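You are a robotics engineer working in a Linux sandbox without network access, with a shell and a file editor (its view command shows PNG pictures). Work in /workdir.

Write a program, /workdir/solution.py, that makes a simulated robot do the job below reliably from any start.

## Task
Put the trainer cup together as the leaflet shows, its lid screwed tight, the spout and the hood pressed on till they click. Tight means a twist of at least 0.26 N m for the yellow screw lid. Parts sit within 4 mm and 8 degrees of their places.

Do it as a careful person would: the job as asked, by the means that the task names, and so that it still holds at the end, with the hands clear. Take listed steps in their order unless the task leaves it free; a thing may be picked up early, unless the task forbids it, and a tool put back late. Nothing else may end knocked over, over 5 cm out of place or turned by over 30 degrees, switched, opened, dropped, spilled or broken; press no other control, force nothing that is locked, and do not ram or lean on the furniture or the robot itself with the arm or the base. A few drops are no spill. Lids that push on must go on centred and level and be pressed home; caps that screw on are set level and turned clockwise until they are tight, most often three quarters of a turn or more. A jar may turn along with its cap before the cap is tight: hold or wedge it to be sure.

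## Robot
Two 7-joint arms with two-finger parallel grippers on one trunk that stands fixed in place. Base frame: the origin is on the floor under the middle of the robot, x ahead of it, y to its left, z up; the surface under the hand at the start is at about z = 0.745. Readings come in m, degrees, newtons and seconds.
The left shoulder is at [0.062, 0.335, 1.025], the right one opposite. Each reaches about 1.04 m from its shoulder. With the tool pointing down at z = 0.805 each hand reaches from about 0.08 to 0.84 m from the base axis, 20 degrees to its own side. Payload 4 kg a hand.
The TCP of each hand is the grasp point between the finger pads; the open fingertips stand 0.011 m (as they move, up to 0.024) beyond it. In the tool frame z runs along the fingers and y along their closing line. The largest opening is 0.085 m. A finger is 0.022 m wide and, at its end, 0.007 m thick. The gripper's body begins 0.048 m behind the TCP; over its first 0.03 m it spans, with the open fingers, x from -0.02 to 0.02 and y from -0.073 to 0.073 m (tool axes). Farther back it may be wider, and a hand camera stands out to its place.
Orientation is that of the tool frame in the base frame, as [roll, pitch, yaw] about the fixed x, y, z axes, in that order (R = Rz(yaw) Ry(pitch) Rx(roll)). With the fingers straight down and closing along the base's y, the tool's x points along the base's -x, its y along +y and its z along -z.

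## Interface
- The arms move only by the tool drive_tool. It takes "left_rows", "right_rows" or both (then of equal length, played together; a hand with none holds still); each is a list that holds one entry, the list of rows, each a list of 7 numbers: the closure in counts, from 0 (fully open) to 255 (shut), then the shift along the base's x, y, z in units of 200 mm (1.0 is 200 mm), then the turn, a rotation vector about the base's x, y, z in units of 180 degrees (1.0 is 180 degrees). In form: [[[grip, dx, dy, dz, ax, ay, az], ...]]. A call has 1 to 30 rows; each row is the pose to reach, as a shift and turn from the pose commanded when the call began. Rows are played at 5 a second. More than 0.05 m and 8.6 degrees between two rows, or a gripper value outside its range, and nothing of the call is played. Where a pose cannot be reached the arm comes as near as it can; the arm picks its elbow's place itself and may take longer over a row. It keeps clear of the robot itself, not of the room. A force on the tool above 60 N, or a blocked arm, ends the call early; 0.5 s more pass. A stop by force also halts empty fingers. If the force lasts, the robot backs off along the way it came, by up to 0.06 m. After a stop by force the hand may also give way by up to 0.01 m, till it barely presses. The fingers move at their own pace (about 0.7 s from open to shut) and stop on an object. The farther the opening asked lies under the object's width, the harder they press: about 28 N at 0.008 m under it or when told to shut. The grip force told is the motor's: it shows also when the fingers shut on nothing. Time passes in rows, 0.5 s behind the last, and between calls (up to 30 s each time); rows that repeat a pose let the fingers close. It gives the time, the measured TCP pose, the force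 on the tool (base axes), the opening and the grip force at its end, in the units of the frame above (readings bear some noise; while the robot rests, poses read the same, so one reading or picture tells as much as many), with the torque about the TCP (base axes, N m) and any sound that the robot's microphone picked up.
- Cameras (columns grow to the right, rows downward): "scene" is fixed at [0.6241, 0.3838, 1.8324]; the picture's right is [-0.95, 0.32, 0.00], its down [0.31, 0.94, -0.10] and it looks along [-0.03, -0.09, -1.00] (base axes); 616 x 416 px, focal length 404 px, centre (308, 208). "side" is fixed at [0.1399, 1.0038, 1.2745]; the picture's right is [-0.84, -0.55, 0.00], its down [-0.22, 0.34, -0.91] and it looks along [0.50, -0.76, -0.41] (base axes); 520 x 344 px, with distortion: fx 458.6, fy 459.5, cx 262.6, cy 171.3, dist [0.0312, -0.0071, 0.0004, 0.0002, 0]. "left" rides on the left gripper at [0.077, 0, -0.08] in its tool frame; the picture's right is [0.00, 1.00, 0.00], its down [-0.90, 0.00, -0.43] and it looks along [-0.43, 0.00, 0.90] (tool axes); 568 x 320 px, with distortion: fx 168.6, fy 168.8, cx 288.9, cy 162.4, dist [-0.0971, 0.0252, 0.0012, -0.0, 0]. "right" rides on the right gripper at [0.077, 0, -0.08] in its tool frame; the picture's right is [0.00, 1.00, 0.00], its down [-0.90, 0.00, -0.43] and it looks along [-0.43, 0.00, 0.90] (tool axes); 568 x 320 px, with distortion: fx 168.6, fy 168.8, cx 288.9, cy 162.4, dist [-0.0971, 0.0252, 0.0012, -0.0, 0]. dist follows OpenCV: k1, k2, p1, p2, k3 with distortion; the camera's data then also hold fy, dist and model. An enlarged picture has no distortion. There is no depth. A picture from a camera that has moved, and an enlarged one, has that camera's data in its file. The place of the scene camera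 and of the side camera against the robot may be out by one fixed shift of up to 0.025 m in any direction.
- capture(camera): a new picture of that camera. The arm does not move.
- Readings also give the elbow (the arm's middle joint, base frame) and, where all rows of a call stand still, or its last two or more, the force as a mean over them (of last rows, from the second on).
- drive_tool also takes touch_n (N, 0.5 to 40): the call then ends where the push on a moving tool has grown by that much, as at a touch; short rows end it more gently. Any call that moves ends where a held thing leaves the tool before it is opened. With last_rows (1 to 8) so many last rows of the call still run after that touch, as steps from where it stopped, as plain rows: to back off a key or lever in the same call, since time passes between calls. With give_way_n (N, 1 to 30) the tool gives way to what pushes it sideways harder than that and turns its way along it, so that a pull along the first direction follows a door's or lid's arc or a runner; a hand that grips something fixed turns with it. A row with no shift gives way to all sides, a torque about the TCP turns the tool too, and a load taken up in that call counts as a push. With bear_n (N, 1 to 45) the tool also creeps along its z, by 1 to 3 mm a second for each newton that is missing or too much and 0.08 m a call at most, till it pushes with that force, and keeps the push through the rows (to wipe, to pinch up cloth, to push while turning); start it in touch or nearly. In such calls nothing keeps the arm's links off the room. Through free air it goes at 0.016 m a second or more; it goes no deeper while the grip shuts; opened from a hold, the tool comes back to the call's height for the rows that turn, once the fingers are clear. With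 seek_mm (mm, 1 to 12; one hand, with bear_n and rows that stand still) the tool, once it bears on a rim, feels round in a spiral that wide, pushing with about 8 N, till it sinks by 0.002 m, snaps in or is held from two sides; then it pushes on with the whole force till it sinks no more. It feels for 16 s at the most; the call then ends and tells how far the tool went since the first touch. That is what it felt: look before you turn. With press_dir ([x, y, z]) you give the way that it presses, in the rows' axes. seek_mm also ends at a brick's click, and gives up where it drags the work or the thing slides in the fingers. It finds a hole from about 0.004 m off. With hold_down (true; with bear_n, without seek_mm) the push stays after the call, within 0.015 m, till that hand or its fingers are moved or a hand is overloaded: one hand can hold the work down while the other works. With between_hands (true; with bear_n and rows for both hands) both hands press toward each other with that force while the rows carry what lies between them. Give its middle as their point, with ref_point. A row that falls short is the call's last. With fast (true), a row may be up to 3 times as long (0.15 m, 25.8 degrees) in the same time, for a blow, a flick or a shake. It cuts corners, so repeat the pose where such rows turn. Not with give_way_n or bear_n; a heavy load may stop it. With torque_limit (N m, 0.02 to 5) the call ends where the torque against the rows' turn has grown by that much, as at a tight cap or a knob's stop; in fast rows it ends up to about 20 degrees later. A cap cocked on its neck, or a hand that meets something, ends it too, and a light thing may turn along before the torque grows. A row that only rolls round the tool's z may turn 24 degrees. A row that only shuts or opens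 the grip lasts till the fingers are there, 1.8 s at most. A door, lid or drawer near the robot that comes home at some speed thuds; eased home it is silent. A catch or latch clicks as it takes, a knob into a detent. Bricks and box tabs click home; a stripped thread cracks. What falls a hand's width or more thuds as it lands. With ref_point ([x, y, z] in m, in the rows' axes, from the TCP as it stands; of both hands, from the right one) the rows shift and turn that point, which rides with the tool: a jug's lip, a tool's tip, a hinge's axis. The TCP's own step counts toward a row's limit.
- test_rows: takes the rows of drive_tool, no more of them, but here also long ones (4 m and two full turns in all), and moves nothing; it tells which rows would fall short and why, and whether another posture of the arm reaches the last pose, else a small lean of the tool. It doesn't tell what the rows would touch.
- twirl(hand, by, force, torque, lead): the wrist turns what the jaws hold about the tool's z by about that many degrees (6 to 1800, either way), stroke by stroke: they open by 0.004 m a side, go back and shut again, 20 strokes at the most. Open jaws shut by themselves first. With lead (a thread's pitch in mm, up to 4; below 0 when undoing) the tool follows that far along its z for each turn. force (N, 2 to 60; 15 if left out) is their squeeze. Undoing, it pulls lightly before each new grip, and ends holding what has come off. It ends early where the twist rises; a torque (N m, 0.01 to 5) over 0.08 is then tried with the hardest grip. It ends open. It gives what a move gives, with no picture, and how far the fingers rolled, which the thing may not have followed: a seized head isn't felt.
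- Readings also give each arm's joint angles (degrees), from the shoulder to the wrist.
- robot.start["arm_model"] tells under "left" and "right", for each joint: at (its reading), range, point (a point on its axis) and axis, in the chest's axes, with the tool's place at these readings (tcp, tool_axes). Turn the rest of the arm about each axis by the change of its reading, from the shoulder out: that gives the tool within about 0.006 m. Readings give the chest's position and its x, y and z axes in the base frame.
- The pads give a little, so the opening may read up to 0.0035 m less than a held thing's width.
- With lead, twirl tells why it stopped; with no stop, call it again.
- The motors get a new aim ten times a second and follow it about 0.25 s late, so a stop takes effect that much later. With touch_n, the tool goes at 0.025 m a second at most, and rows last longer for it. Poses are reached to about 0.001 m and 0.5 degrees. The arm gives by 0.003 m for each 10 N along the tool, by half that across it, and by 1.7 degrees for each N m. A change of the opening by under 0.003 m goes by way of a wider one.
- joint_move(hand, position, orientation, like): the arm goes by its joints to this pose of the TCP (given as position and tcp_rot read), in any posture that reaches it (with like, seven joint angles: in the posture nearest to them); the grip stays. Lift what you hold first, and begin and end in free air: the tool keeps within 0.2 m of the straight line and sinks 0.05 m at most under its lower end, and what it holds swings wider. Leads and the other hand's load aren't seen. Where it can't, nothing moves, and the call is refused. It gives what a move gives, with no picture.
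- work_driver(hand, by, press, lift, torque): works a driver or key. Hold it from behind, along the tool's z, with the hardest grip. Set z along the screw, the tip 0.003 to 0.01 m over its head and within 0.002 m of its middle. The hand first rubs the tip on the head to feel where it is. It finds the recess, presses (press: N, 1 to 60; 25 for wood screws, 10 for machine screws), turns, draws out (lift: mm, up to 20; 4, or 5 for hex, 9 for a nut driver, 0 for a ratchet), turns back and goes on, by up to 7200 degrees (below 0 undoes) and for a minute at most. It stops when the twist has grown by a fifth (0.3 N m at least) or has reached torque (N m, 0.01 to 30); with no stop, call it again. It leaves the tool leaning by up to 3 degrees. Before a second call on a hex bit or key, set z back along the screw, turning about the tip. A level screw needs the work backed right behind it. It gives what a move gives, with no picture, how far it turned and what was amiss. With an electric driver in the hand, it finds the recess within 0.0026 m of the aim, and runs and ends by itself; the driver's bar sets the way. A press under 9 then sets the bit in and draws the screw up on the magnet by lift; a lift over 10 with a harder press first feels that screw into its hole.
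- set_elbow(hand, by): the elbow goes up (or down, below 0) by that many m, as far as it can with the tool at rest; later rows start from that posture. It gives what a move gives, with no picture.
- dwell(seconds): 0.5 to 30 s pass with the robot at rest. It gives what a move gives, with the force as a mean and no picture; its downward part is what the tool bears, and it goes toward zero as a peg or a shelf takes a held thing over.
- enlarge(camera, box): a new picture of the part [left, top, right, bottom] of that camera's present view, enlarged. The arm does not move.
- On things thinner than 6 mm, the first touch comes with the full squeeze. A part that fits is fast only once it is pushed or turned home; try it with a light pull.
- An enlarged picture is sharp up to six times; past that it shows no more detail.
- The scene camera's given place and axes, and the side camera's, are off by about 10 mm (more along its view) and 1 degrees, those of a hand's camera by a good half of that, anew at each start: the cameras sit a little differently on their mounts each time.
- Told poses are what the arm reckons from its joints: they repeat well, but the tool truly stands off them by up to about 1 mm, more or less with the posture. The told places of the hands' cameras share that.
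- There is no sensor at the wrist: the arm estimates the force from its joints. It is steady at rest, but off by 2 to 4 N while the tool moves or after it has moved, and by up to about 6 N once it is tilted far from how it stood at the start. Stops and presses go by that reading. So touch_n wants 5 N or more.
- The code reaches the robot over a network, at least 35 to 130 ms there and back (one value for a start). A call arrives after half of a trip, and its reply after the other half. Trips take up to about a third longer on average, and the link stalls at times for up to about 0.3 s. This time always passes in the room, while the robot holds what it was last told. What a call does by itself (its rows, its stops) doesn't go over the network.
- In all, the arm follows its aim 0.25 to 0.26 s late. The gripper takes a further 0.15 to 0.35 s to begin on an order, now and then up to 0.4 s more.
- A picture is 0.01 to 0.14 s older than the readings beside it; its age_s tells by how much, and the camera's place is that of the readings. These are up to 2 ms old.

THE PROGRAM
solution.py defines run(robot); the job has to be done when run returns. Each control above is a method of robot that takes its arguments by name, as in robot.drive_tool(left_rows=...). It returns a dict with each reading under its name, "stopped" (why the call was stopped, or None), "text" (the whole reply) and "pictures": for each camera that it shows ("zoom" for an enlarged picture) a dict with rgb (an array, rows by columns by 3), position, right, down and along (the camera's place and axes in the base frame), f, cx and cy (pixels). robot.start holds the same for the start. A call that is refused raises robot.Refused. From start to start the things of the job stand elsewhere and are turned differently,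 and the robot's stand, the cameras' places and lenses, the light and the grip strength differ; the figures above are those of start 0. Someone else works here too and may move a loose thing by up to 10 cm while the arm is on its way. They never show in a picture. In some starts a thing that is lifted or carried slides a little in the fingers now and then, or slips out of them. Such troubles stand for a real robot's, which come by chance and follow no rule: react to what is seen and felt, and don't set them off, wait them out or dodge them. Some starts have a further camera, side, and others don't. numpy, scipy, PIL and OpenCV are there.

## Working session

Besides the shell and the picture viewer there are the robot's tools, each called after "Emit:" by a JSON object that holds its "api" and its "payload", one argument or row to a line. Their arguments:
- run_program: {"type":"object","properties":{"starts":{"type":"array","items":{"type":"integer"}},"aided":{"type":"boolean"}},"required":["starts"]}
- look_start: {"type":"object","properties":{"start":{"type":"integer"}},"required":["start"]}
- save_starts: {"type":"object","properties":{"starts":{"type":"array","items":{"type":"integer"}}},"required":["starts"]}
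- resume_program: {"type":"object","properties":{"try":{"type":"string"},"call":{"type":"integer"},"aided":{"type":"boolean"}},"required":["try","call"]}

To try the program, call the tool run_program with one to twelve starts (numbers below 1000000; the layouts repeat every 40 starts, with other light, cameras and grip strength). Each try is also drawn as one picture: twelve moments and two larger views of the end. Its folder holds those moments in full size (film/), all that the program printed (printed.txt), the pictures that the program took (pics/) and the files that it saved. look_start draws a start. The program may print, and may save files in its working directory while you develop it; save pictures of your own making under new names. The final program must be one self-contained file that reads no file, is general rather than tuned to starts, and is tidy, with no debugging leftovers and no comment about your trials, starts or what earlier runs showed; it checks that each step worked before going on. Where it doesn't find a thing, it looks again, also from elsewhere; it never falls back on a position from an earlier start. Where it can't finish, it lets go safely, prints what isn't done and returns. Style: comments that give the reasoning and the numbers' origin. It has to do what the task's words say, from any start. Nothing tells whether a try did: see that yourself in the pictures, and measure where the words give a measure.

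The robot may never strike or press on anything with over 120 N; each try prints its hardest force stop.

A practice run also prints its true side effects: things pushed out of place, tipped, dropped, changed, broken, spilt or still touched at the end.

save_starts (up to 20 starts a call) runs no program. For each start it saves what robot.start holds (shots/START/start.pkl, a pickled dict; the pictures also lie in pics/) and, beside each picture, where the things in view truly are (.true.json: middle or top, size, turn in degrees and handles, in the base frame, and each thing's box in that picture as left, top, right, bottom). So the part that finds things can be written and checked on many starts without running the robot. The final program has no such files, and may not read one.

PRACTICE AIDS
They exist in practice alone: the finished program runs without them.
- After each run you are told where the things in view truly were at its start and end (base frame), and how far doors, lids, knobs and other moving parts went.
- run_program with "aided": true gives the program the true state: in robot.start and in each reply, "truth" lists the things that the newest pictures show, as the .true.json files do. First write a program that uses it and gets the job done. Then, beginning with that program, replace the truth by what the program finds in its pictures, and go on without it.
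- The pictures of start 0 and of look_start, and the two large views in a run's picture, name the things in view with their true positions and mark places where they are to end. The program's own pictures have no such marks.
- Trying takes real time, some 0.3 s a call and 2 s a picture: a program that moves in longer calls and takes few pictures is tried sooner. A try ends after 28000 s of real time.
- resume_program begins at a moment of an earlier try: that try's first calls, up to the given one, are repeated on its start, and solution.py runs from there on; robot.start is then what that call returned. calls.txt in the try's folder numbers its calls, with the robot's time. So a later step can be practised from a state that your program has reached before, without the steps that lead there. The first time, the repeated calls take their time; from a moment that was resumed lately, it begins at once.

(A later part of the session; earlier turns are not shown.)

```bash
cd /workdir; mkdir -p dev; cat > dev/tab.py <<'E'
import json,glob,pickle
import numpy as np
def truth(s):
    d={}
    for f in sorted(glob.glob(f'/workdir/shots/{s}/pics/*.true.json')):
        for t in json.load(open(f))['things']:
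            d.setdefault(t['name'],t)
    return d
if __name__=='__main__':
  for s in range(40):
    st=pickle.load(open(f'shots/{s}/start.pkl','rb'))
    print('==',s,list(st['pictures']),st['pictures']['scene']['position'],st['pictures']['scene']['f'],st['pictures']['scene']['rgb'].shape,st['left_position'],st['right_position'],st['chest position'], st['pictures']['left']['f'])
    for n,t in truth(s).items():
        print('   %-22s'%n,t['centre'],t['size'],t['yaw'],t['tilt'],t['foot_top_z'],{k:v for k,v in t.items() if k not in('name','centre','size','yaw','tilt','foot_top_z','box')} or '')
E
python3 dev/tab.py | head -230
```

```text
== 0 ['scene', 'right', 'left', 'side'] [0.6241 0.3838 1.8324] 404.1 (416, 616, 3) [0.4238, 0.4321, 1.1273] [0.3761, 0.0121, 1.045] [0.0001, -0.0001, 1.0247] 168.6
   blue trainer cup       [0.581, 0.261, 0.799] [0.058, 0.058, 0.108] -79.0 0 [0.745, 0.853] 
   orange handle ring     [0.518, 0.459, 0.775] [0.12, 0.06, 0.056] -159.0 2 [0.745, 0.806] 
   green fruit basket     [0.692, 0.628, 0.777] [0.048, 0.048, 0.063] 35.0 0 [0.745, 0.808] 
   white inner straw      [0.701, 0.46, 0.813] [0.024, 0.024, 0.129] 96.0 0 [0.749, 0.878] 
   pink seal ring         [0.739, 0.307, 0.751] [0.048, 0.048, 0.012] -123.0 0 [0.745, 0.757] 
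   yellow screw lid       [0.568, -0.068, 0.767] [0.059, 0.059, 0.044] -116.0 0 [0.745, 0.789] 
   teal spout             [0.545, 0.191, 0.763] [0.029, 0.028, 0.036] -129.0 0 [0.745, 0.781] 
   purple hood            [0.76, -0.07, 0.768] [0.054, 0.054, 0.046] -130.0 0 [0.745, 0.791] 
   white tray             [0.661, 0.065, 0.751] [0.2, 0.22, 0.012] -90.0 0 [0.745, 0.757] 
   cream tray             [0.652, 0.5, 0.764] [0.2, 0.22, 0.039] -84.0 0 [0.745, 0.784] 
== 1 ['scene', 'right', 'left', 'side'] [-0.0483  0.1269  2.0437] 571.5 (416, 616, 3) [0.4266, 0.3371, 1.0983] [0.455, -0.0648, 1.0957] [0.0001, -0.0, 1.0248] 168.6
   blue trainer cup       [0.5, 0.177, 0.799] [0.058, 0.058, 0.108] 129.0 0 [0.745, 0.853] 
   orange handle ring     [0.449, 0.526, 0.775] [0.12, 0.06, 0.056] 132.0 2 [0.745, 0.806] 
   green fruit basket     [0.431, 0.314, 0.777] [0.048, 0.048, 0.063] -128.0 0 [0.745, 0.808] 
   white inner straw      [0.579, 0.424, 0.813] [0.024, 0.024, 0.129] 77.0 0 [0.749, 0.878] 
   pink seal ring         [0.43, 0.0, 0.753] [0.048, 0.048, 0.012] 15.0 10 [0.743, 0.764] 
   yellow screw lid       [0.553, -0.116, 0.767] [0.059, 0.059, 0.044] 50.0 0 [0.745, 0.789] 
   teal spout             [0.417, 0.15, 0.763] [0.029, 0.028, 0.036] 75.0 0 [0.745, 0.781] 
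   purple hood            [0.606, -0.03, 0.772] [0.054, 0.054, 0.046] 90.0 0 [0.749, 0.795] 
   white tray             [0.561, 0.015, 0.751] [0.2, 0.22, 0.012] -90.0 0 [0.745, 0.757] 
   cream tray             [0.545, 0.478, 0.764] [0.2, 0.22, 0.039] -103.0 0 [0.745, 0.784] 
== 2 ['scene', 'right', 'left', 'side'] [0.2274 0.1954 1.7177] 534.1 (416, 616, 3) [0.4416, 0.528, 1.0764] [0.3764, 0.0044, 1.1129] [-0.0002, -0.0001, 1.0248] 168.6
   blue trainer cup       [0.562, 0.276, 0.799] [0.058, 0.058, 0.108] -11.0 0 [0.745, 0.853] 
   orange handle ring     [0.504, 0.573, 0.775] [0.12, 0.06, 0.056] 115.0 2 [0.745, 0.806] 
   green fruit basket     [0.714, 0.681, 0.777] [0.048, 0.048, 0.063] 154.0 0 [0.745, 0.808] 
   white inner straw      [0.656, 0.5, 0.813] [0.024, 0.024, 0.129] 90.0 0 [0.749, 0.878] 
   pink seal ring         [0.67, 0.331, 0.751] [0.048, 0.048, 0.012] -55.0 0 [0.745, 0.757] 
   yellow screw lid       [0.519, 0.375, 0.767] [0.059, 0.059, 0.044] -75.0 0 [0.745, 0.789] 
   teal spout             [0.606, -0.02, 0.763] [0.029, 0.028, 0.036] -133.0 0 [0.745, 0.781] 
   purple hood            [0.552, 0.054, 0.772] [0.054, 0.054, 0.046] 65.0 0 [0.749, 0.795] 
   cream tray             [0.611, 0.545, 0.764] [0.2, 0.22, 0.039] -90.0 0 [0.745, 0.784] 
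   white tray             [0.611, 0.115, 0.751] [0.2, 0.22, 0.012] -90.0 0 [0.745, 0.757] 
== 3 ['scene', 'right', 'left', 'side'] [0.6288 0.3683 1.7652] 416.0 (416, 616, 3) [0.4765, 0.4347, 1.0796] [0.374, -0.0348, 1.0516] [-0.0001, -0.0, 1.0249] 168.6
   blue trainer cup       [0.512, 0.22, 0.799] [0.058, 0.058, 0.108] -103.0 0 [0.745, 0.853] 
   orange handle ring     [0.463, 0.343, 0.773] [0.12, 0.06, 0.056] 134.0 0 [0.745, 0.801] 
   green fruit basket     [0.554, 0.499, 0.78] [0.048, 0.048, 0.063] 91.0 0 [0.749, 0.812] 
   white inner straw      [0.603, 0.401, 0.813] [0.024, 0.024, 0.129] 102.0 0 [0.749, 0.878] 
   pink seal ring         [0.649, -0.113, 0.751] [0.048, 0.048, 0.012] -162.0 0 [0.745, 0.757] 
   yellow screw lid       [0.546, -0.126, 0.767] [0.059, 0.059, 0.044] 97.0 0 [0.745, 0.789] 
   teal spout             [0.415, 0.088, 0.763] [0.029, 0.028, 0.036] 142.0 0 [0.745, 0.781] 
   purple hood            [0.626, 0.078, 0.772] [0.054, 0.054, 0.046] -122.0 0 [0.749, 0.795] 
   cream tray             [0.55, 0.436, 0.764] [0.2, 0.22, 0.039] -78.0 0 [0.745, 0.784] 
   white tray             [0.561, 0.015, 0.751] [0.2, 0.22, 0.012] -78.0 0 [0.745, 0.757] 
   trainer cup leaflet    [0.794, 0.23, 0.878] [0.42, 0.193, 0.265] -90.0 0 [0.745, 1.01] 
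== 4 ['scene', 'right', 'left', 'side'] [0.4445 0.1821 1.7529] 571.5 (416, 616, 3) [0.452, 0.4353, 1.0647] [0.3761, -0.0116, 1.0882] [0.0001, -0.0001, 1.0247] 168.6
   blue trainer cup       [0.653, 0.221, 0.799] [0.058, 0.058, 0.108] -85.0 0 [0.745, 0.853] 
   orange handle ring     [0.59, 0.349, 0.773] [0.12, 0.06, 0.056] 115.0 0 [0.745, 0.801] 
   green fruit basket     [0.596, 0.545, 0.78] [0.048, 0.048, 0.063] -116.0 0 [0.749, 0.812] 
   white inner straw      [0.741, 0.446, 0.813] [0.024, 0.024, 0.129] 100.0 0 [0.749, 0.878] 
   pink seal ring         [0.694, 0.301, 0.751] [0.048, 0.048, 0.012] -46.0 0 [0.745, 0.757] 
   yellow screw lid       [0.686, -0.078, 0.767] [0.059, 0.059, 0.044] -28.0 0 [0.745, 0.789] 
   teal spout             [0.783, 0.146, 0.767] [0.029, 0.028, 0.036] 171.0 0 [0.749, 0.785] 
   purple hood            [0.567, 0.169, 0.768] [0.054, 0.054, 0.046] 141.0 0 [0.745, 0.791] 
   cream tray             [0.69, 0.483, 0.764] [0.2, 0.22, 0.039] -80.0 0 [0.745, 0.784] 
== 5 ['scene', 'right', 'left', 'side'] [0.4983 0.0802 1.7533] 384.3 (416, 616, 3) [0.4655, 0.4839, 1.0834] [0.3747, 0.0326, 1.0694] [0.0002, 0.0001, 1.0247] 168.6
   blue trainer cup       [0.563, 0.352, 0.799] [0.058, 0.058, 0.108] -139.0 0 [0.745, 0.853] 
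   orange handle ring     [0.438, 0.329, 0.773] [0.12, 0.06, 0.056] -23.0 0 [0.745, 0.801] 
   green fruit basket     [0.597, 0.697, 0.78] [0.048, 0.048, 0.063] 118.0 0 [0.749, 0.812] 
   white inner straw      [0.563, 0.583, 0.813] [0.024, 0.024, 0.129] 84.0 0 [0.749, 0.878] 
   pink seal ring         [0.415, 0.215, 0.751] [0.048, 0.048, 0.012] 131.0 0 [0.745, 0.757] 
   yellow screw lid       [0.591, 0.024, 0.767] [0.059, 0.059, 0.044] 56.0 0 [0.745, 0.789] 
   teal spout             [0.552, 0.224, 0.767] [0.029, 0.028, 0.036] 71.0 0 [0.749, 0.785] 
   purple hood            [0.705, 0.107, 0.768] [0.054, 0.054, 0.046] 69.0 0 [0.745, 0.791] 
   cream tray             [0.523, 0.633, 0.764] [0.2, 0.22, 0.039] -96.0 0 [0.745, 0.784] 
   white tray             [0.561, 0.165, 0.751] [0.2, 0.22, 0.012] -90.0 0 [0.745, 0.757] 
   trainer cup leaflet    [0.797, 0.372, 0.878] [0.42, 0.193, 0.265] -91.0 0 [0.745, 1.01] 
== 6 ['scene', 'right', 'left', 'side'] [0.1907 0.1505 2.0464] 571.5 (416, 616, 3) [0.4261, 0.5553, 1.0698] [0.3746, 0.0332, 1.0781] [-0.0001, -0.0, 1.0248] 168.6
   blue trainer cup       [0.667, 0.35, 0.799] [0.058, 0.058, 0.108] 70.0 0 [0.745, 0.853] 
   orange handle ring     [0.566, 0.545, 0.777] [0.12, 0.06, 0.056] 107.0 0 [0.749, 0.805] 
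   green fruit basket     [0.749, 0.682, 0.777] [0.048, 0.048, 0.063] 72.0 0 [0.745, 0.808] 
   white inner straw      [0.685, 0.493, 0.813] [0.024, 0.024, 0.129] 90.0 0 [0.749, 0.878] 
   pink seal ring         [0.747, 0.301, 0.751] [0.048, 0.048, 0.012] 90.0 0 [0.745, 0.757] 
   yellow screw lid       [0.55, 0.359, 0.767] [0.059, 0.059, 0.044] -6.0 0 [0.745, 0.789] 
   teal spout             [0.636, -0.024, 0.763] [0.029, 0.028, 0.036] -104.0 0 [0.745, 0.781] 
   purple hood            [0.513, 0.157, 0.768] [0.054, 0.054, 0.046] -104.0 0 [0.745, 0.791] 
   cream tray             [0.64, 0.538, 0.764] [0.2, 0.22, 0.039] -90.0 0 [0.745, 0.784] 
   white tray             [0.661, 0.115, 0.751] [0.2, 0.22, 0.012] -90.0 0 [0.745, 0.757] 
== 7 ['scene', 'right', 'left', 'side'] [0.3982 0.3135 1.723 ] 542.9 (416, 616, 3) [0.4477, 0.3088, 1.1102] [0.3752, -0.0242, 1.1012] [-0.0, -0.0001, 1.0249] 168.6
   blue trainer cup       [0.708, 0.278, 0.799] [0.058, 0.058, 0.108] 135.0 0 [0.745, 0.853] 
   orange handle ring     [0.509, 0.48, 0.773] [0.12, 0.06, 0.056] 74.0 0 [0.745, 0.801] 
   green fruit basket     [0.613, 0.44, 0.78] [0.048, 0.048, 0.063] 145.0 0 [0.749, 0.812] 
   white inner straw      [0.686, 0.396, 0.813] [0.024, 0.024, 0.129] 85.0 0 [0.749, 0.878] 
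   pink seal ring         [0.604, -0.102, 0.754] [0.048, 0.048, 0.012] 66.0 11 [0.742, 0.765] 
   yellow screw lid       [0.609, 0.162, 0.767] [0.059, 0.059, 0.044] 177.0 0 [0.745, 0.789] 
   teal spout             [0.605, 0.064, 0.767] [0.029, 0.028, 0.036] -107.0 0 [0.749, 0.785] 
   purple hood            [0.71, 0.165, 0.768] [0.054, 0.054, 0.046] 82.0 0 [0.745, 0.791] 
   cream tray             [0.646, 0.445, 0.764] [0.2, 0.22, 0.039] -95.0 0 [0.745, 0.784] 
== 8 ['scene', 'right', 'left', 'side'] [0.6474 0.352  1.8171] 571.5 (416, 616, 3) [0.3787, 0.5, 1.1241] [0.3722, 0.0538, 1.0033] [-0.0, 0.0, 1.0251] 168.6
   blue trainer cup       [0.716, 0.364, 0.799] [0.058, 0.058, 0.108] -122.0 0 [0.745, 0.853] 
   orange handle ring     [0.507, 0.442, 0.775] [0.12, 0.06, 0.056] -158.0 2 [0.745, 0.806] 
   green fruit basket     [0.645, 0.664, 0.777] [0.048, 0.048, 0.063] -91.0 0 [0.745, 0.808] 
   white inner straw      [0.69, 0.488, 0.813] [0.024, 0.024, 0.129] 84.0 0 [0.749, 0.878] 
   pink seal ring         [0.712, 0.151, 0.755] [0.048, 0.048, 0.012] 163.0 0 [0.749, 0.761] 
   yellow screw lid       [0.497, 0.291, 0.767] [0.059, 0.059, 0.044] 6.0 0 [0.745, 0.789] 
   teal spout             [0.691, 0.273, 0.763] [0.029, 0.028, 0.036] 133.0 0 [0.745, 0.781] 
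   purple hood            [0.759, -0.029, 0.768] [0.054, 0.054, 0.046] 55.0 0 [0.745, 0.791] 
   white tray             [0.657, 0.126, 0.751] [0.2, 0.22, 0.012] -93.0 0 [0.745, 0.757] 
== 9 ['scene', 'right', 'left', 'side'] [0.3528 0.0549 1.6998] 451.9 (416, 616, 3) [0.4847, 0.3989, 1.0655] [0.3758, -0.0194, 1.0384] [-0.0, 0.0001, 1.0246] 168.6
   blue trainer cup       [0.708, 0.204, 0.799] [0.058, 0.058, 0.108] -70.0 0 [0.745, 0.853] 
   orange handle ring     [0.635, 0.315, 0.773] [0.12, 0.06, 0.056] -167.0 0 [0.745, 0.801] 
   green fruit basket     [0.603, 0.41, 0.78] [0.048, 0.048, 0.063] -92.0 0 [0.749, 0.812] 
   white inner straw      [0.706, 0.4, 0.813] [0.024, 0.024, 0.129] 90.0 0 [0.749, 0.878] 
   pink seal ring         [0.596, 0.178, 0.751] [0.048, 0.048, 0.012] 77.0 0 [0.745, 0.757] 
   yellow screw lid       [0.631, -0.005, 0.771] [0.059, 0.059, 0.044] -129.0 0 [0.749, 0.793] 
   teal spout             [0.518, 0.045, 0.763] [0.029, 0.028, 0.036] -159.0 0 [0.745, 0.781] 
   purple hood            [0.651, -0.113, 0.768] [0.054, 0.054, 0.046] -122.0 0 [0.745, 0.791] 
   cream tray             [0.661, 0.445, 0.764] [0.2, 0.22, 0.039] -90.0 0 [0.745, 0.784] 
   white tray             [0.661, 0.015, 0.751] [0.2, 0.22, 0.012] -90.0 0 [0.745, 0.757] 
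== 10 ['scene', 'right', 'left', 'side'] [0.2883 0.1166 1.7847] 526.3 (416, 616, 3) [0.4466, 0.5364, 1.041] [0.3762, 0.0069, 1.0393] [0.0001, -0.0001, 1.0249] 168.6
   blue trainer cup       [0.5, 0.293, 0.799] [0.058, 0.058, 0.108] 86.0 0 [0.745, 0.853] 
   orange handle ring     [0.615, 0.632, 0.775] [0.12, 0.06, 0.056] 87.0 2 [0.745, 0.806] 
   green fruit basket     [0.531, 0.417, 0.777] [0.048, 0.048, 0.063] -65.0 0 [0.745, 0.808] 
   white inner straw      [0.645, 0.53, 0.813] [0.024, 0.024, 0.129] 100.0 0 [0.749, 0.878] 
   pink seal ring         [0.482, 0.156, 0.754] [0.048, 0.048, 0.012] -101.0 10 [0.743, 0.764] 
   yellow screw lid       [0.685, -0.025, 0.767] [0.059, 0.059, 0.044] -67.0 0 [0.745, 0.789] 
   teal spout             [0.587, 0.283, 0.763] [0.029, 0.028, 0.036] -103.0 0 [0.745, 0.781] 
   purple hood            [0.685, 0.305, 0.768] [0.054, 0.054, 0.046] -110.0 0 [0.745, 0.791] 
   cream tray             [0.592, 0.566, 0.764] [0.2, 0.22, 0.039] -80.0 0 [0.745, 0.784] 
   white tray             [0.611, 0.115, 0.751] [0.2, 0.22, 0.012] -90.0 0 [0.745, 0.757] 
== 11 ['scene', 'right', 'left', 'side'] [0.2439 0.5601 1.7372] 548.8 (416, 616, 3) [0.3139, 0.4434, 1.1139] [0.3747, 0.0324, 1.102] [0.0, 0.0, 1.0247] 168.6
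   blue trainer cup       [0.67, 0.336, 0.799] [0.058, 0.058, 0.108] -121.0 0 [0.745, 0.853] 
   orange handle ring     [0.508, 0.638, 0.775] [0.12, 0.06, 0.056] 21.0 2 [0.745, 0.806] 
   green fruit basket     [0.66, 0.586, 0.78] [0.048, 0.048, 0.063] 81.0 0 [0.749, 0.812] 
   white inner straw      [0.642, 0.531, 0.813] [0.024, 0.024, 0.129] 87.0 0 [0.749, 0.878] 
   pink seal ring         [0.599, 0.242, 0.751] [0.048, 0.048, 0.012] 34.0 0 [0.745, 0.757] 
   yellow screw lid       [0.509, 0.289, 0.767] [0.059, 0.059, 0.044] 57.0 0 [0.745, 0.789] 
   teal spout             [0.459, 0.052, 0.763] [0.029, 0.028, 0.036] 178.0 0 [0.745, 0.781] 
   purple hood            [0.644, -0.017, 0.768] [0.054, 0.054, 0.046] 114.0 0 [0.745, 0.791] 
   white tray             [0.611, 0.115, 0.751] [0.2, 0.22, 0.012] -90.0 0 [0.745, 0.757] 
== 12 ['scene', 'right', 'left', 'side'] [0.3459 0.3434 1.7209] 571.5 (416, 616, 3) [0.4065, 0.5349, 1.0926] [0.3739, 0.0327, 1.0385] [-0.0, -0.0001, 1.0247] 168.6
   blue trainer cup       [0.723, 0.432, 0.799] [0.058, 0.058, 0.108] -135.0 0 [0.745, 0.853] 
   orange handle ring     [0.615, 0.513, 0.775] [0.12, 0.06, 0.056] -75.0 2 [0.745, 0.806] 
   green fruit basket     [0.63, 0.65, 0.78] [0.048, 0.048, 0.063] 30.0 0 [0.749, 0.812] 
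   white inner straw      [0.716, 0.547, 0.813] [0.024, 0.024, 0.129] 91.0 0 [0.749, 0.878] 
   pink seal ring         [0.694, 0.104, 0.755] [0.048, 0.048, 0.012] -167.0 0 [0.749, 0.761] 
   yellow screw lid       [0.558, 0.327, 0.767] [0.059, 0.059, 0.044] 120.0 0 [0.745, 0.789] 
   teal spout             [0.627, 0.111, 0.767] [0.029, 0.028, 0.036] -148.0 0 [0.749, 0.785] 
   purple hood            [0.719, 0.314, 0.768] [0.054, 0.054, 0.046] -153.0 0 [0.745, 0.791] 
   white tray             [0.661, 0.165, 0.751] [0.2, 0.22, 0.012] -90.0 0 [0.745, 0.757] 
   cream tray             [0.671, 0.592, 0.764] [0.2, 0.22, 0.039] -89.0 0 [0.745, 0.784] 
== 13 ['scene', 'right', 'left', 'side'] [0.6435 0.1828 1.7336] 551.6 (416, 616, 3) [0.4239, 0.3405, 1.0638] [0.3759, -0.0136, 1.0956] [0.0001, 0.0001, 1.0249] 168.6
   blue trainer cup       [0.558, 0.267, 0.799] [0.058, 0.058, 0.108] -128.0 0 [0.745, 0.853] 
   orange handle ring     [0.471, 0.489, 0.775] [0.12, 0.06, 0.056] 15.0 2 [0.745, 0.806] 
   green fruit basket     [0.452, 0.236, 0.777] [0.048, 0.048, 0.063] -5.0 0 [0.745, 0.808] 
   white inner straw      [0.604, 0.434, 0.813] [0.024, 0.024, 0.129] 99.0 0 [0.749, 0.878] 
   pink seal ring         [0.426, -0.061, 0.754] [0.048, 0.048, 0.012] -35.0 10 [0.742, 0.765] 
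   yellow screw lid       [0.505, -0.018, 0.771] [0.059, 0.059, 0.044] 90.0 0 [0.749, 0.793] 
   teal spout             [0.645, 0.227, 0.763] [0.029, 0.028, 0.036] -112.0 0 [0.745, 0.781] 
   purple hood            [0.536, -0.126, 0.768] [0.054, 0.054, 0.046] 167.0 0 [0.745, 0.791] 
   cream tray             [0.553, 0.471, 0.764] [0.2, 0.22, 0.039] -81.0 0 [0.745, 0.784] 
   white tray             [0.555, 0.027, 0.751] [0.2, 0.22, 0.012] -90.0 0 [0.745, 0.757] 
   trainer cup leaflet    [0.792, 0.231, 0.878] [0.42, 0.193, 0.265] -90.0 0 [0.745, 1.01] 
== 14 ['scene', 'right', 'left', 'side'] [0.3892 0.1629 1.7189] 571.5 (416, 616, 3) [0.4367, 0.4502, 1.1278] [0.3749, -0.0307, 1.1288] [-0.0001, -0.0002, 1.0247] 168.6
   blue trainer cup       [0.698, 0.317, 0.799] [0.058, 0.058, 0.108] 83.0 0 [0.745, 0.853] 
   orange handle ring     [0.598, 0.385, 0.775] [0.12, 0.06, 0.056] -74.0 2 [0.745, 0.806] 
   green fruit basket     [0.682, 0.532, 0.78] [0.048, 0.048, 0.063] 171.0 0 [0.749, 0.812] 
   white inner straw      [0.704, 0.473, 0.813] [0.024, 0.024, 0.129] 104.0 0 [0.749, 0.878] 
   pink seal ring         [0.697, 0.199, 0.751] [0.048, 0.048, 0.012] -88.0 0 [0.745, 0.757] 
   yellow screw lid       [0.63, 0.057, 0.771] [0.059, 0.059, 0.044] 5.0 0 [0.749, 0.793] 
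   teal spout             [0.643, -0.058, 0.763] [0.029, 0.028, 0.036] -78.0 0 [0.745, 0.781] 
   purple hood            [0.515, 0.122, 0.768] [0.054, 0.054, 0.046] -72.0 0 [0.745, 0.791] 
   cream tray             [0.65, 0.506, 0.764] [0.2, 0.22, 0.039] -76.0 0 [0.745, 0.784] 
== 15 ['scene', 'right', 'left', 'side'] [0.3128 0.1224 1.7159] 518.1 (416, 616, 3) [0.4019, 0.4207, 1.0941] [0.3753, 0.0282, 1.1035] [0.0001, 0.0001, 1.0248] 168.6
   blue trainer cup       [0.681, 0.392, 0.799] [0.058, 0.058, 0.108] 160.0 0 [0.745, 0.853] 
   orange handle ring     [0.462, 0.573, 0.773] [0.12, 0.06, 0.056] -111.0 0 [0.745, 0.801] 
   green fruit basket     [0.595, 0.609, 0.78] [0.048, 0.048, 0.063] -32.0 0 [0.749, 0.812] 
   white inner straw      [0.656, 0.55, 0.813] [0.024, 0.024, 0.129] 90.0 0 [0.749, 0.878] 
   pink seal ring         [0.547, 0.162, 0.755] [0.048, 0.048, 0.012] -77.0 0 [0.749, 0.761] 
   yellow screw lid       [0.658, 0.025, 0.767] [0.059, 0.059, 0.044] -36.0 0 [0.745, 0.789] 
   teal spout             [0.6, 0.239, 0.767] [0.029, 0.028, 0.036] 82.0 0 [0.749, 0.785] 
   purple hood            [0.535, 0.412, 0.768] [0.054, 0.054, 0.046] 61.0 0 [0.745, 0.791] 
   cream tray             [0.611, 0.595, 0.764] [0.2, 0.22, 0.039] -90.0 0 [0.745, 0.784] 
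   white tray             [0.611, 0.165, 0.751] [0.2, 0.22, 0.012] -90.0 0 [0.745, 0.757] 
== 16 ['scene', 'right', 'left', 'side'] [0.1257 0.1789 1.6695] 539.1 (416, 616, 3) [0.4308, 0.3318, 1.1247] [0.3729, -0.0498, 1.035] [0.0, 0.0002, 1.0248] 168.6
   blue trainer cup       [0.576, 0.175, 0.799] [0.058, 0.058, 0.108] -141.0 0 [0.745, 0.853] 
   orange handle ring     [0.451, 0.371, 0.775] [0.12, 0.06, 0.056] 176.0 2 [0.745, 0.806] 
   green fruit basket     [0.568, 0.299, 0.777] [0.048, 0.048, 0.063] -101.0 0 [0.745, 0.808] 
   white inner straw      [0.606, 0.4, 0.813] [0.024, 0.024, 0.129] 90.0 0 [0.749, 0.878] 
   pink seal ring         [0.614, 0.05, 0.755] [0.048, 0.048, 0.012] -29.0 0 [0.749, 0.761] 
   yellow screw lid       [0.523, -0.064, 0.771] [0.059, 0.059, 0.044] 32.0 0 [0.749, 0.793] 
   teal spout             [0.416, 0.088, 0.763] [0.029, 0.028, 0.036] -114.0 0 [0.745, 0.781] 
   purple hood            [0.452, 0.264, 0.768] [0.054, 0.054, 0.046] -53.0 0 [0.745, 0.791] 
   white tray             [0.564, -0.002, 0.751] [0.2, 0.22, 0.012] -91.0 0 [0.745, 0.757] 
   cream tray             [0.561, 0.445, 0.764] [0.2, 0.22, 0.039] -90.0 0 [0.745, 0.784] 
== 17 ['scene', 'right', 'left', 'side'] [0.2748 0.2648 1.782 ] 460.4 (416, 616, 3) [0.4761, 0.5823, 1.044] [0.3757, 0.0113, 1.0982] [-0.0001, 0.0, 1.0249] 168.6
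   blue trainer cup       [0.552, 0.255, 0.799] [0.058, 0.058, 0.108] -80.0 0 [0.745, 0.853] 
   orange handle ring     [0.453, 0.48, 0.775] [0.12, 0.06, 0.056] 65.0 2 [0.745, 0.806] 
   green fruit basket     [0.556, 0.588, 0.777] [0.048, 0.048, 0.063] -65.0 0 [0.745, 0.808] 
   white inner straw      [0.606, 0.4, 0.813] [0.024, 0.024, 0.129] 90.0 0 [0.749, 0.878] 
   pink seal ring         [0.417, -0.013, 0.751] [0.048, 0.048, 0.012] 100.0 0 [0.745, 0.757] 
   yellow screw lid       [0.615, -0.028, 0.771] [0.059, 0.059, 0.044] 134.0 0 [0.749, 0.793] 
   teal spout             [0.55, 0.151, 0.763] [0.029, 0.028, 0.036] 139.0 0 [0.745, 0.781] 
   purple hood            [0.465, 0.271, 0.768] [0.054, 0.054, 0.046] -64.0 0 [0.745, 0.791] 
   cream tray             [0.561, 0.445, 0.764] [0.2, 0.22, 0.039] -90.0 0 [0.745, 0.784] 
   white tray             [0.561, 0.015, 0.751] [0.2, 0.22, 0.012] -90.0 0 [0.745, 0.757] 
== 18 ['scene', 'right', 'left', 'side'] [0.5716 0.1966 1.7468] 421.1 (416, 616, 3) [0.4871, 0.4093, 1.0729] [0.3763, 0.0066, 1.1158] [-0.0001, -0.0, 1.0248] 168.6
   blue trainer cup       [0.576, 0.204, 0.799] [0.058, 0.058, 0.108] 106.0 0 [0.745, 0.853] 
   orange handle ring     [0.452, 0.377, 0.775] [0.12, 0.06, 0.056] 44.0 2 [0.745, 0.806] 
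   green fruit basket     [0.5, 0.493, 0.78] [0.048, 0.048, 0.063] -55.0 0 [0.749, 0.812] 
   white inner straw      [0.63, 0.435, 0.813] [0.024, 0.024, 0.129] 88.0 0 [0.749, 0.878] 
   pink seal ring         [0.559, -0.104, 0.754] [0.048, 0.048, 0.012] -27.0 10 [0.742, 0.765] 
   yellow screw lid       [0.682, -0.033, 0.771] [0.059, 0.059, 0.044] -54.0 0 [0.749, 0.793] 
   teal spout             [0.583, 0.305, 0.763] [0.029, 0.028, 0.036] -53.0 0 [0.745, 0.781] 
   purple hood            [0.536, 0.054, 0.772] [0.054, 0.054, 0.046] -90.0 0 [0.749, 0.795] 
   cream tray             [0.586, 0.482, 0.764] [0.2, 0.22, 0.039] -92.0 0 [0.745, 0.784] 
   white tray             [0.611, 0.015, 0.751] [0.2, 0.22, 0.012] -90.0 0 [0.745, 0.757] 
== 19 ['scene', 'right', 'left', 'side'] [0.2434 0.1598 1.6999] 485.3 (416, 616, 3) [0.3854, 0.4944, 1.1333] [0.377, -0.0043, 1.0751] [-0.0001, -0.0001, 1.0248] 168.6
   blue trainer cup       [0.588, 0.296, 0.799] [0.058, 0.058, 0.108] -52.0 0 [0.745, 0.853] 
   orange handle ring     [0.583, 0.525, 0.777] [0.12, 0.06, 0.056] -63.0 0 [0.749, 0.805] 
   green fruit basket     [0.728, 0.497, 0.78] [0.048, 0.048, 0.063] 7.0 0 [0.749, 0.812] 
   white inner straw      [0.679, 0.43, 0.813] [0.024, 0.024, 0.129] 85.0 0 [0.749, 0.878] 
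   pink seal ring         [0.518, 0.178, 0.751] [0.048, 0.048, 0.012] -39.0 0 [0.745, 0.757] 
   yellow screw lid       [0.69, 0.213, 0.767] [0.059, 0.059, 0.044] 23.0 0 [0.745, 0.789] 
   teal spout             [0.737, 0.309, 0.763] [0.029, 0.028, 0.036] 133.0 0 [0.745, 0.781] 
   purple hood            [0.738, 0.039, 0.772] [0.054, 0.054, 0.046] -22.0 0 [0.749, 0.795] 
   white tray             [0.661, 0.065, 0.751] [0.2, 0.22, 0.012] -90.0 0 [0.745, 0.757] 
== 20 ['scene', 'right', 'left', 'side'] [0.1645 0.1194 1.9001] 428.3 (416, 616, 3) [0.4835, 0.5755, 1.0445] [0.5187, -0.4532, 1.0283] [0.0, 0.0, 1.0248] 168.6
   blue trainer cup       [0.619, 0.345, 0.799] [0.058, 0.058, 0.108] 91.0 0 [0.745, 0.853] 
   orange handle ring     [0.474, 0.475, 0.773] [0.12, 0.06, 0.056] -10.0 0 [0.745, 0.801] 
   green fruit basket     [0.645, 0.661, 0.78] [0.048, 0.048, 0.063] 111.0 0 [0.749, 0.812] 
   white inner straw      [0.597, 0.57, 0.813] [0.024, 0.024, 0.129] 72.0 0 [0.749, 0.878] 
   pink seal ring         [0.59, 0.108, 0.755] [0.048, 0.048, 0.012] 152.0 0 [0.749, 0.761] 
   yellow screw lid       [0.499, 0.388, 0.767] [0.059, 0.059, 0.044] 89.0 0 [0.745, 0.789] 
   teal spout             [0.519, 0.15, 0.767] [0.029, 0.028, 0.036] -174.0 0 [0.749, 0.785] 
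   purple hood            [0.592, 0.027, 0.768] [0.054, 0.054, 0.046] 111.0 0 [0.745, 0.791] 
   cream tray             [0.567, 0.627, 0.764] [0.2, 0.22, 0.039] -108.0 0 [0.745, 0.784] 
== 21 ['scene', 'right', 'left', 'side'] [0.2515 0.2737 1.7552] 530.9 (416, 616, 3) [0.44, 0.4468, 1.1253] [0.3726, -0.0506, 1.0932] [-0.0, -0.0, 1.0248] 168.6
   blue trainer cup       [0.741, 0.236, 0.799] [0.058, 0.058, 0.108] 125.0 0 [0.745, 0.853] 
   orange handle ring     [0.785, 0.582, 0.773] [0.12, 0.06, 0.056] 95.0 0 [0.745, 0.801] Traceback (most recent call last):
  File "/workdir/dev/tab.py", line 14, in <module>
    print('   %-22s'%n,t['centre'],t['size'],t['yaw'],t['tilt'],t['foot_top_z'],{k:v for k,v in t.items() if k not in('name','centre','size','yaw','tilt','foot_top_z','box')} or '')
    ~~~~~^^^^^^^^^^^^^^^^^^^^^^^^^^^^^^^^^^^^^^^^^^^^^^^^^^^^^^^^^^^^^^^^^^^^^^^^^^^^^^^^^^^^^^^^^^^^^^^^^^^^^^^^^^^^^^^^^^^^^^^^^^^^^^^^^^^^^^^^^^^^^^^^^^^^^^^^^^^^^^^^^^^^^^^^^^^^
BrokenPipeError: [Errno 32] Broken pipe
```

```bash
cd /workdir; python3 - <<'E'
import sys; sys.path.insert(0,'dev')
from tab import *
names=['blue trainer cup','orange handle ring','green fruit basket','white inner straw','pink seal ring','yellow screw lid','teal spout','purple hood','white tray','cream tray','trainer cup leaflet']
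T=[truth(s) for s in range(40)]
print(set(n for t in T for n in t))
for n in names:
    c=np.array([t[n]['centre'] for t in T if n in t]); 
    print(n,len(c),c.min(0),c.max(0),sorted(set(t[n]['tilt'] for t in T if n in t)),set(tuple(t[n]['size']) for t in T if n in t))
for s in range(40):
    st=pickle.load(open(f'shots/{s}/start.pkl','rb'))
    t=T[s]
    P=names[:8]
    md=min((np.hypot(*(np.array(t[a]['centre'][:2])-t[b]['centre'][:2])),a.split()[-1],b.split()[-1]) for a in P for b in P if a<b and a in t and b in t)
    print(s,len(st['pictures']),st['left_position'],st['right_position'],t.get(P[0],{}).get('centre'),'%.3f'%md[0],md[1:],[n for n in P if n not in t],t.get(names[-1],{}).get('centre'), st['left_tcp_rot'],st['right_tcp_rot'])
E
cat > solution.py <<'E'
import numpy as np
def run(robot):
    import json
    print(list(robot.start.keys()))
    for t in robot.start.get('truth',[]): print(t)
    r=robot.enlarge(camera='scene',box=[255,0,450,150])
    print({k:v for k,v in r.items() if k!='pictures'})
    print({k:(v if k!='rgb' else v.shape) for k,v in r['pictures']['zoom'].items()})
    for b in ([258,15,358,85],[340,25,440,95],[258,65,358,135],[330,85,430,155]):
        robot.enlarge(camera='scene',box=b)
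    for b in ([130,165,230,245],[160,235,250,325],[215,125,310,230],[215,105,310,170]):
        robot.enlarge(camera='side',box=b)
E
```

```text
{'green fruit basket', 'white inner straw', 'blue trainer cup', 'pink seal ring', 'cream tray', 'yellow screw lid', 'teal spout', 'orange handle ring', 'purple hood', 'white tray', 'trainer cup leaflet'}
blue trainer cup 40 [0.441 0.175 0.799] [0.743 0.432 0.799] [0] {(0.058, 0.058, 0.108)}
orange handle ring 40 [0.415 0.256 0.773] [0.785 0.682 0.777] [0, 2] {(0.12, 0.06, 0.056)}
green fruit basket 40 [0.389 0.236 0.777] [0.749 0.735 0.78 ] [0] {(0.048, 0.048, 0.063)}
white inner straw 40 [0.546 0.384 0.813] [0.752 0.583 0.813] [0] {(0.024, 0.024, 0.129)}
pink seal ring 40 [ 0.412 -0.128  0.751] [0.763 0.34  0.756] [0, 3, 10, 11] {(0.048, 0.048, 0.012)}
yellow screw lid 40 [ 0.45  -0.126  0.767] [0.69  0.401 0.771] [0] {(0.059, 0.059, 0.044)}
teal spout 40 [ 0.415 -0.066  0.763] [0.801 0.389 0.767] [0] {(0.029, 0.028, 0.036)}
purple hood 40 [ 0.452 -0.126  0.768] [0.79  0.431 0.772] [0] {(0.054, 0.054, 0.046)}
white tray 31 [ 0.554 -0.002  0.751] [0.704 0.19  0.751] [0] {(0.2, 0.22, 0.012)}
cream tray 36 [0.505 0.434 0.764] [0.692 0.633 0.764] [0] {(0.2, 0.22, 0.039)}
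trainer cup leaflet 7 [0.792 0.23  0.878] [0.888 0.38  0.878] [0] {(0.42, 0.193, 0.265)}
0 4 [0.4238, 0.4321, 1.1273] [0.3761, 0.0121, 1.045] [0.581, 0.261, 0.799] 0.079 ('cup', 'spout') [] None [180.0, 0.1, 179.9] [179.9, 0.0, 180.0]
1 4 [0.4266, 0.3371, 1.0983] [0.455, -0.0648, 1.0957] [0.5, 0.177, 0.799] 0.087 ('cup', 'spout') [] None [-180.0, 0.2, -180.0] [180.0, 0.1, -179.9]
2 4 [0.4416, 0.528, 1.0764] [0.3764, 0.0044, 1.1129] [0.562, 0.276, 0.799] 0.092 ('hood', 'spout') [] None [179.9, 0.1, 179.7] [-180.0, 0.1, 180.0]
3 4 [0.4765, 0.4347, 1.0796] [0.374, -0.0348, 1.0516] [0.512, 0.22, 0.799] 0.104 ('ring', 'lid') [] [0.794, 0.23, 0.878] [179.8, 0.1, 180.0] [-179.9, -0.1, 180.0]
4 4 [0.452, 0.4353, 1.0647] [0.3761, -0.0116, 1.0882] [0.653, 0.221, 0.799] 0.090 ('cup', 'ring') [] None [180.0, 0.1, 180.0] [180.0, 0.0, -179.9]
5 4 [0.4655, 0.4839, 1.0834] [0.3747, 0.0326, 1.0694] [0.563, 0.352, 0.799] 0.116 ('ring', 'ring') [] [0.797, 0.372, 0.878] [179.9, 0.1, 179.9] [-180.0, 0.1, 180.0]
6 4 [0.4261, 0.5553, 1.0698] [0.3746, 0.0332, 1.0781] [0.667, 0.35, 0.799] 0.094 ('cup', 'ring') [] None [180.0, 0.0, -180.0] [-180.0, 0.1, -179.8]
7 4 [0.4477, 0.3088, 1.1102] [0.3752, -0.0242, 1.1012] [0.708, 0.278, 0.799] 0.085 ('basket', 'straw') [] None [-180.0, 0.1, -179.9] [180.0, 0.0, 180.0]
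8 4 [0.3787, 0.5, 1.1241] [0.3722, 0.0538, 1.0033] [0.716, 0.364, 0.799] 0.094 ('cup', 'spout') [] None [180.0, 0.0, -179.9] [179.9, 0.0, -179.9]
9 4 [0.4847, 0.3989, 1.0655] [0.3758, -0.0194, 1.0384] [0.708, 0.204, 0.799] 0.100 ('basket', 'ring') [] None [179.8, 0.0, 180.0] [-180.0, 0.0, -179.9]
10 4 [0.4466, 0.5364, 1.041] [0.3762, 0.0069, 1.0393] [0.5, 0.293, 0.799] 0.088 ('cup', 'spout') [] None [-180.0, -0.1, -179.9] [180.0, 0.0, -180.0]
11 4 [0.3139, 0.4434, 1.1139] [0.3747, 0.0324, 1.102] [0.67, 0.336, 0.799] 0.058 ('basket', 'straw') [] None [179.9, 0.1, -179.9] [-180.0, 0.0, -180.0]
12 4 [0.4065, 0.5349, 1.0926] [0.3739, 0.0327, 1.0385] [0.723, 0.432, 0.799] 0.067 ('ring', 'spout') [] None [-180.0, 0.1, 180.0] [-180.0, 0.0, -179.8]
13 4 [0.4239, 0.3405, 1.0638] [0.3759, -0.0136, 1.0956] [0.558, 0.267, 0.799] 0.090 ('ring', 'lid') [] [0.792, 0.231, 0.878] [179.9, 0.0, -179.9] [-180.0, 0.0, 180.0]
14 4 [0.4367, 0.4502, 1.1278] [0.3749, -0.0307, 1.1288] [0.698, 0.317, 0.799] 0.063 ('basket', 'straw') [] None [180.0, 0.0, 180.0] [-180.0, 0.0, -180.0]
15 4 [0.4019, 0.4207, 1.0941] [0.3753, 0.0282, 1.1035] [0.681, 0.392, 0.799] 0.085 ('basket', 'straw') [] None [180.0, 0.0, -180.0] [-180.0, 0.0, -180.0]
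16 4 [0.4308, 0.3318, 1.1247] [0.3729, -0.0498, 1.035] [0.576, 0.175, 0.799] 0.107 ('ring', 'hood') [] None [180.0, 0.0, 180.0] [-180.0, 0.2, -180.0]
17 4 [0.4761, 0.5823, 1.044] [0.3757, 0.0113, 1.0982] [0.552, 0.255, 0.799] 0.088 ('cup', 'hood') [] None [180.0, 0.1, 180.0] [180.0, 0.0, -180.0]
18 4 [0.4871, 0.4093, 1.0729] [0.3763, 0.0066, 1.1158] [0.576, 0.204, 0.799] 0.101 ('cup', 'spout') [] None [180.0, 0.0, -179.7] [-180.0, 0.0, 180.0]
19 4 [0.3854, 0.4944, 1.1333] [0.377, -0.0043, 1.0751] [0.588, 0.296, 0.799] 0.083 ('basket', 'straw') [] None [180.0, -0.1, -179.9] [179.8, 0.1, 179.9]
20 4 [0.4835, 0.5755, 1.0445] [0.5187, -0.4532, 1.0283] [0.619, 0.345, 0.799] 0.081 ('ring', 'hood') [] None [-180.0, -0.1, 179.9] [-179.9, 0.0, -180.0]
21 4 [0.44, 0.4468, 1.1253] [0.3726, -0.0506, 1.0932] [0.741, 0.236, 0.799] 0.104 ('cup', 'ring') [] None [-180.0, 0.0, -179.9] [179.9, 0.0, -180.0]
22 4 [0.4545, 0.4316, 1.0793] [0.3757, -0.0151, 1.1051] [0.692, 0.269, 0.799] 0.075 ('hood', 'spout') [] None [-179.9, 0.0, -179.8] [-180.0, 0.0, -179.9]
23 4 [0.5246, 0.5394, 1.0245] [0.3761, -0.0014, 1.0877] [0.57, 0.237, 0.799] 0.097 ('cup', 'lid') [] [0.795, 0.247, 0.878] [-180.0, 0.1, 180.0] [-180.0, 0.0, -180.0]
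24 4 [0.332, 0.5052, 1.0616] [0.3688, 0.0731, 1.0028] [0.581, 0.416, 0.799] 0.081 ('basket', 'spout') [] None [-180.0, 0.0, 180.0] [180.0, 0.0, -180.0]
25 4 [0.4762, 0.4078, 1.0636] [0.3743, -0.0393, 1.1117] [0.672, 0.261, 0.799] 0.087 ('hood', 'spout') [] None [180.0, 0.0, 180.0] [179.9, -0.1, 179.8]
26 4 [0.4999, 0.4475, 1.081] [0.3725, -0.0514, 1.042] [0.54, 0.208, 0.799] 0.075 ('spout', 'lid') [] None [-180.0, -0.1, 179.9] [179.9, 0.0, -180.0]
27 4 [0.4807, 0.3442, 1.1057] [0.4529, -0.0777, 1.0499] [0.743, 0.259, 0.799] 0.067 ('hood', 'spout') [] None [179.9, 0.1, -179.9] [179.9, 0.0, -179.9]
28 4 [0.5067, 0.5722, 1.0348] [0.3763, 0.0051, 1.0495] [0.632, 0.408, 0.799] 0.096 ('spout', 'lid') [] [0.799, 0.294, 0.878] [180.0, 0.0, -180.0] [-180.0, 0.0, -180.0]
29 4 [0.421, 0.4996, 1.0837] [0.3763, 0.0073, 1.0721] [0.62, 0.43, 0.799] 0.102 ('cup', 'ring') [] None [-180.0, 0.0, -179.9] [179.9, 0.0, -180.0]
30 4 [0.4359, 0.4716, 1.114] [0.376, 0.0156, 1.0334] [0.567, 0.324, 0.799] 0.090 ('ring', 'spout') [] None [180.0, 0.0, 180.0] [180.0, 0.0, 180.0]
31 4 [0.5282, 0.3358, 1.0305] [0.4512, -0.0891, 1.0338] [0.599, 0.177, 0.799] 0.109 ('hood', 'lid') [] [0.888, 0.234, 0.878] [180.0, 0.0, -180.0] [-180.0, 0.0, 180.0]
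32 4 [0.4135, 0.579, 1.0333] [0.3757, 0.0206, 1.0956] [0.584, 0.267, 0.799] 0.084 ('spout', 'lid') [] None [-180.0, 0.1, -180.0] [180.0, 0.0, 180.0]
33 4 [0.405, 0.4586, 1.1036] [0.3759, 0.0164, 1.0655] [0.569, 0.265, 0.799] 0.062 ('ring', 'spout') [] None [180.0, 0.0, -179.8] [-179.9, 0.0, 180.0]
34 4 [0.478, 0.5318, 1.0407] [0.3755, -0.0155, 1.1007] [0.685, 0.245, 0.799] 0.081 ('spout', 'lid') [] None [180.0, 0.0, -180.0] [-180.0, 0.0, -180.0]
35 4 [0.3548, 0.5452, 1.1233] [0.3758, 0.0064, 1.0398] [0.441, 0.34, 0.799] 0.090 ('hood', 'spout') [] None [-180.0, 0.0, 180.0] [-180.0, 0.0, -180.0]
36 4 [0.4604, 0.4647, 1.1262] [0.4543, 0.0724, 1.0714] [0.678, 0.314, 0.799] 0.111 ('ring', 'straw') [] None [180.0, 0.0, -180.0] [179.9, 0.0, -180.0]
37 4 [0.4592, 0.5265, 1.0827] [0.3736, 0.0444, 1.0034] [0.556, 0.412, 0.799] 0.095 ('hood', 'lid') [] [0.794, 0.38, 0.878] [-180.0, -0.1, -180.0] [-180.0, 0.0, -180.0]
38 4 [0.4412, 0.4459, 1.1244] [0.3753, -0.0186, 1.0627] [0.709, 0.219, 0.799] 0.084 ('ring', 'spout') [] None [180.0, 0.2, -180.0] [179.9, 0.0, -179.9]
39 4 [0.3039, 0.4513, 1.1187] [0.3738, 0.0413, 1.0316] [0.555, 0.339, 0.799] 0.071 ('ring', 'spout') [] None [-179.9, 0.0, -179.8] [-180.0, 0.0, -180.0]
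```

Emit:
{"api": "run_program", "payload": {
  "starts": [1],
  "aided": true
}}

```text
start 1: the program ran to its end; ended at 1 s after 9 calls; force stops 0; side effects: none; picture: runs/004_start1/film.png
truly, at the start (base frame, m): blue trainer cup middle [0.5, 0.177, 0.799], turned 129.0 degrees; orange handle ring middle [0.449, 0.526, 0.775], turned 132.0 degrees; green fruit basket middle [0.431, 0.314, 0.777], turned -128.0 degrees; white inner straw middle [0.579, 0.424, 0.813], turned 77.0 degrees; pink seal ring middle [0.43, 0.0, 0.753], turned 15.0 degrees; yellow screw lid middle [0.553, -0.116, 0.767], turned 50.0 degrees; teal spout middle [0.417, 0.15, 0.763], turned 75.0 degrees; purple hood middle [0.606, -0.03, 0.772], turned 90.0 degrees; white tray middle [0.561, 0.015, 0.751], turned -90.0 degrees; cream tray middle [0.545, 0.478, 0.764], turned -103.0 degrees
truly, at the end (base frame, m): blue trainer cup middle [0.5, 0.177, 0.799], turned 129.0 degrees; orange handle ring middle [0.449, 0.526, 0.775], turned 132.0 degrees; green fruit basket middle [0.431, 0.314, 0.777], turned -128.0 degrees; white inner straw middle [0.579, 0.424, 0.813], turned 77.0 degrees; pink seal ring middle [0.43, 0.0, 0.753], turned 15.0 degrees; yellow screw lid middle [0.553, -0.116, 0.767], turned 50.0 degrees; teal spout middle [0.417, 0.15, 0.763], turned 75.0 degrees; purple hood middle [0.606, -0.03, 0.772], turned 90.0 degrees; white tray middle [0.561, 0.015, 0.751], turned -90.0 degrees; cream tray middle [0.545, 0.478, 0.764], turned -103.0 degrees
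'size': [0.059, 0.059, 0.044], 'yaw': 50.0, 'tilt': 0, 'foot_top_z': [0.745, 0.789]}
{'name': 'teal spout', 'centre': [0.417, 0.15, 0.763], 'size': [0.029, 0.028, 0.036], 'yaw': 75.0, 'tilt': 0, 'foot_top_z': [0.745, 0.781]}
{'name': 'purple hood', 'centre': [0.606, -0.03, 0.772], 'size': [0.054, 0.054, 0.046], 'yaw': 90.0, 'tilt': 0, 'foot_top_z': [0.749, 0.795]}
{'name': 'white tray', 'centre': [0.561, 0.015, 0.751], 'size': [0.2, 0.22, 0.012], 'yaw': -90.0, 'tilt': 0, 'foot_top_z': [0.745, 0.757]}
{'name': 'cream tray', 'centre': [0.545, 0.478, 0.764], 'size': [0.2, 0.22, 0.039], 'yaw': -103.0, 'tilt': 0, 'foot_top_z': [0.745, 0.784]}
{'stopped': None, 'text': '2.77 times; it has an f, cx and cy of its own', '2.77 times; it has an f, cx and cy of its own': '', 'truth': [{'name': 'blue trainer cup', 'centre': [0.5, 0.177, 0.799], 'size': [0.058, 0.058, 0.108], 'yaw': 129.0, 'tilt': 0, 'foot_top_z': [0.745, 0.853]}, {'name': 'orange handle ring', 'centre': [0.449, 0.526, 0.775], 'size': [0.12, 0.06, 0.056], 'yaw': 132.0, 'tilt': 2, 'foot_top_z': [0.745, 0.806]}, {'name': 'green fruit basket', 'centre': [0.431, 0.314, 0.777], 'size': [0.048, 0.048, 0.063], 'yaw': -128.0, 'tilt': 0, 'foot_top_z': [0.745, 0.808]}, {'name': 'white inner straw', 'centre': [0.579, 0.424, 0.813], 'size': [0.024, 0.024, 0.129], 'yaw': 77.0, 'tilt': 0, 'foot_top_z': [0.749, 0.878]}, {'name': 'pink seal ring', 'centre': [0.43, 0.0, 0.753], 'size': [0.048, 0.048, 0.012], 'yaw': 15.0, 'tilt': 10, 'foot_top_z': [0.743, 0.764]}, {'name': 'yellow screw lid', 'centre': [0.553, -0.116, 0.767], 'size': [0.059, 0.059, 0.044], 'yaw': 50.0, 'tilt': 0, 'foot_top_z': [0.745, 0.789]}, {'name': 'teal spout', 'centre': [0.417, 0.15, 0.763], 'size': [0.029, 0.028, 0.036], 'yaw': 75.0, 'tilt': 0, 'foot_top_z': [0.745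, 0.781]}, {'name': 'purple hood', 'centre': [0.606, -0.03, 0.772], 'size': [0.054, 0.054, 0.046], 'yaw': 90.0, 'tilt': 0, 'foot_top_z': [0.749, 0.795]}, {'name': 'white tray', 'centre': [0.561, 0.015, 0.751], 'size': [0.2, 0.22, 0.012], 'yaw': -90.0, 'tilt': 0, 'foot_top_z': [0.745, 0.757]}, {'name': 'cream tray', 'centre': [0.545, 0.478, 0.764], 'size': [0.2, 0.22, 0.039], 'yaw': -103.0, 'tilt': 0, 'foot_top_z': [0.745, 0.784]}]}
{'position': array([-0.0483,  0.1269,  2.0437]), 'right': array([ 0.2026, -0.9793,  0.    ]), 'down': array([-0.8985, -0.1859, -0.3977]), 'along': array([ 0.3895,  0.0806, -0.9175]), 'f': 1584.9, 'cx': 184.6, 'cy': 576.9, 'age_s': 0.051, 'rgb': (416, 616, 3)}
```

```bash
cd /workdir; ls -R runs/004_start1; cat runs/004_start1/calls.txt
```

```text
runs/004_start1:
calls.txt
film
film.png
pics
printed.txt
solution.py

runs/004_start1/film:
00_0s.png
01_0s.png
02_0s.png
03_0s.png
04_0s.png
05_0s.png
06_1s.png
07_1s.png
08_1s.png
09_1s.png
10_1s.png
11_1s.png

runs/004_start1/pics:
000_left.json
000_left.png
000_right.json
000_right.png
000_scene.json
000_scene.png
000_side.json
000_side.png
001_zoom.json
001_zoom.png
002_zoom.json
002_zoom.png
003_zoom.json
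003_zoom.png
004_zoom.json
004_zoom.png
005_zoom.json
005_zoom.png
006_zoom.json
006_zoom.png
007_zoom.json
007_zoom.png
008_zoom.json
008_zoom.png
009_zoom.json
009_zoom.png
1 0.1 s enlarge
2 0.2 s enlarge
3 0.2 s enlarge
4 0.3 s enlarge
5 0.4 s enlarge
6 0.5 s enlarge
7 0.6 s enlarge
8 0.7 s enlarge
9 0.8 s enlarge
```

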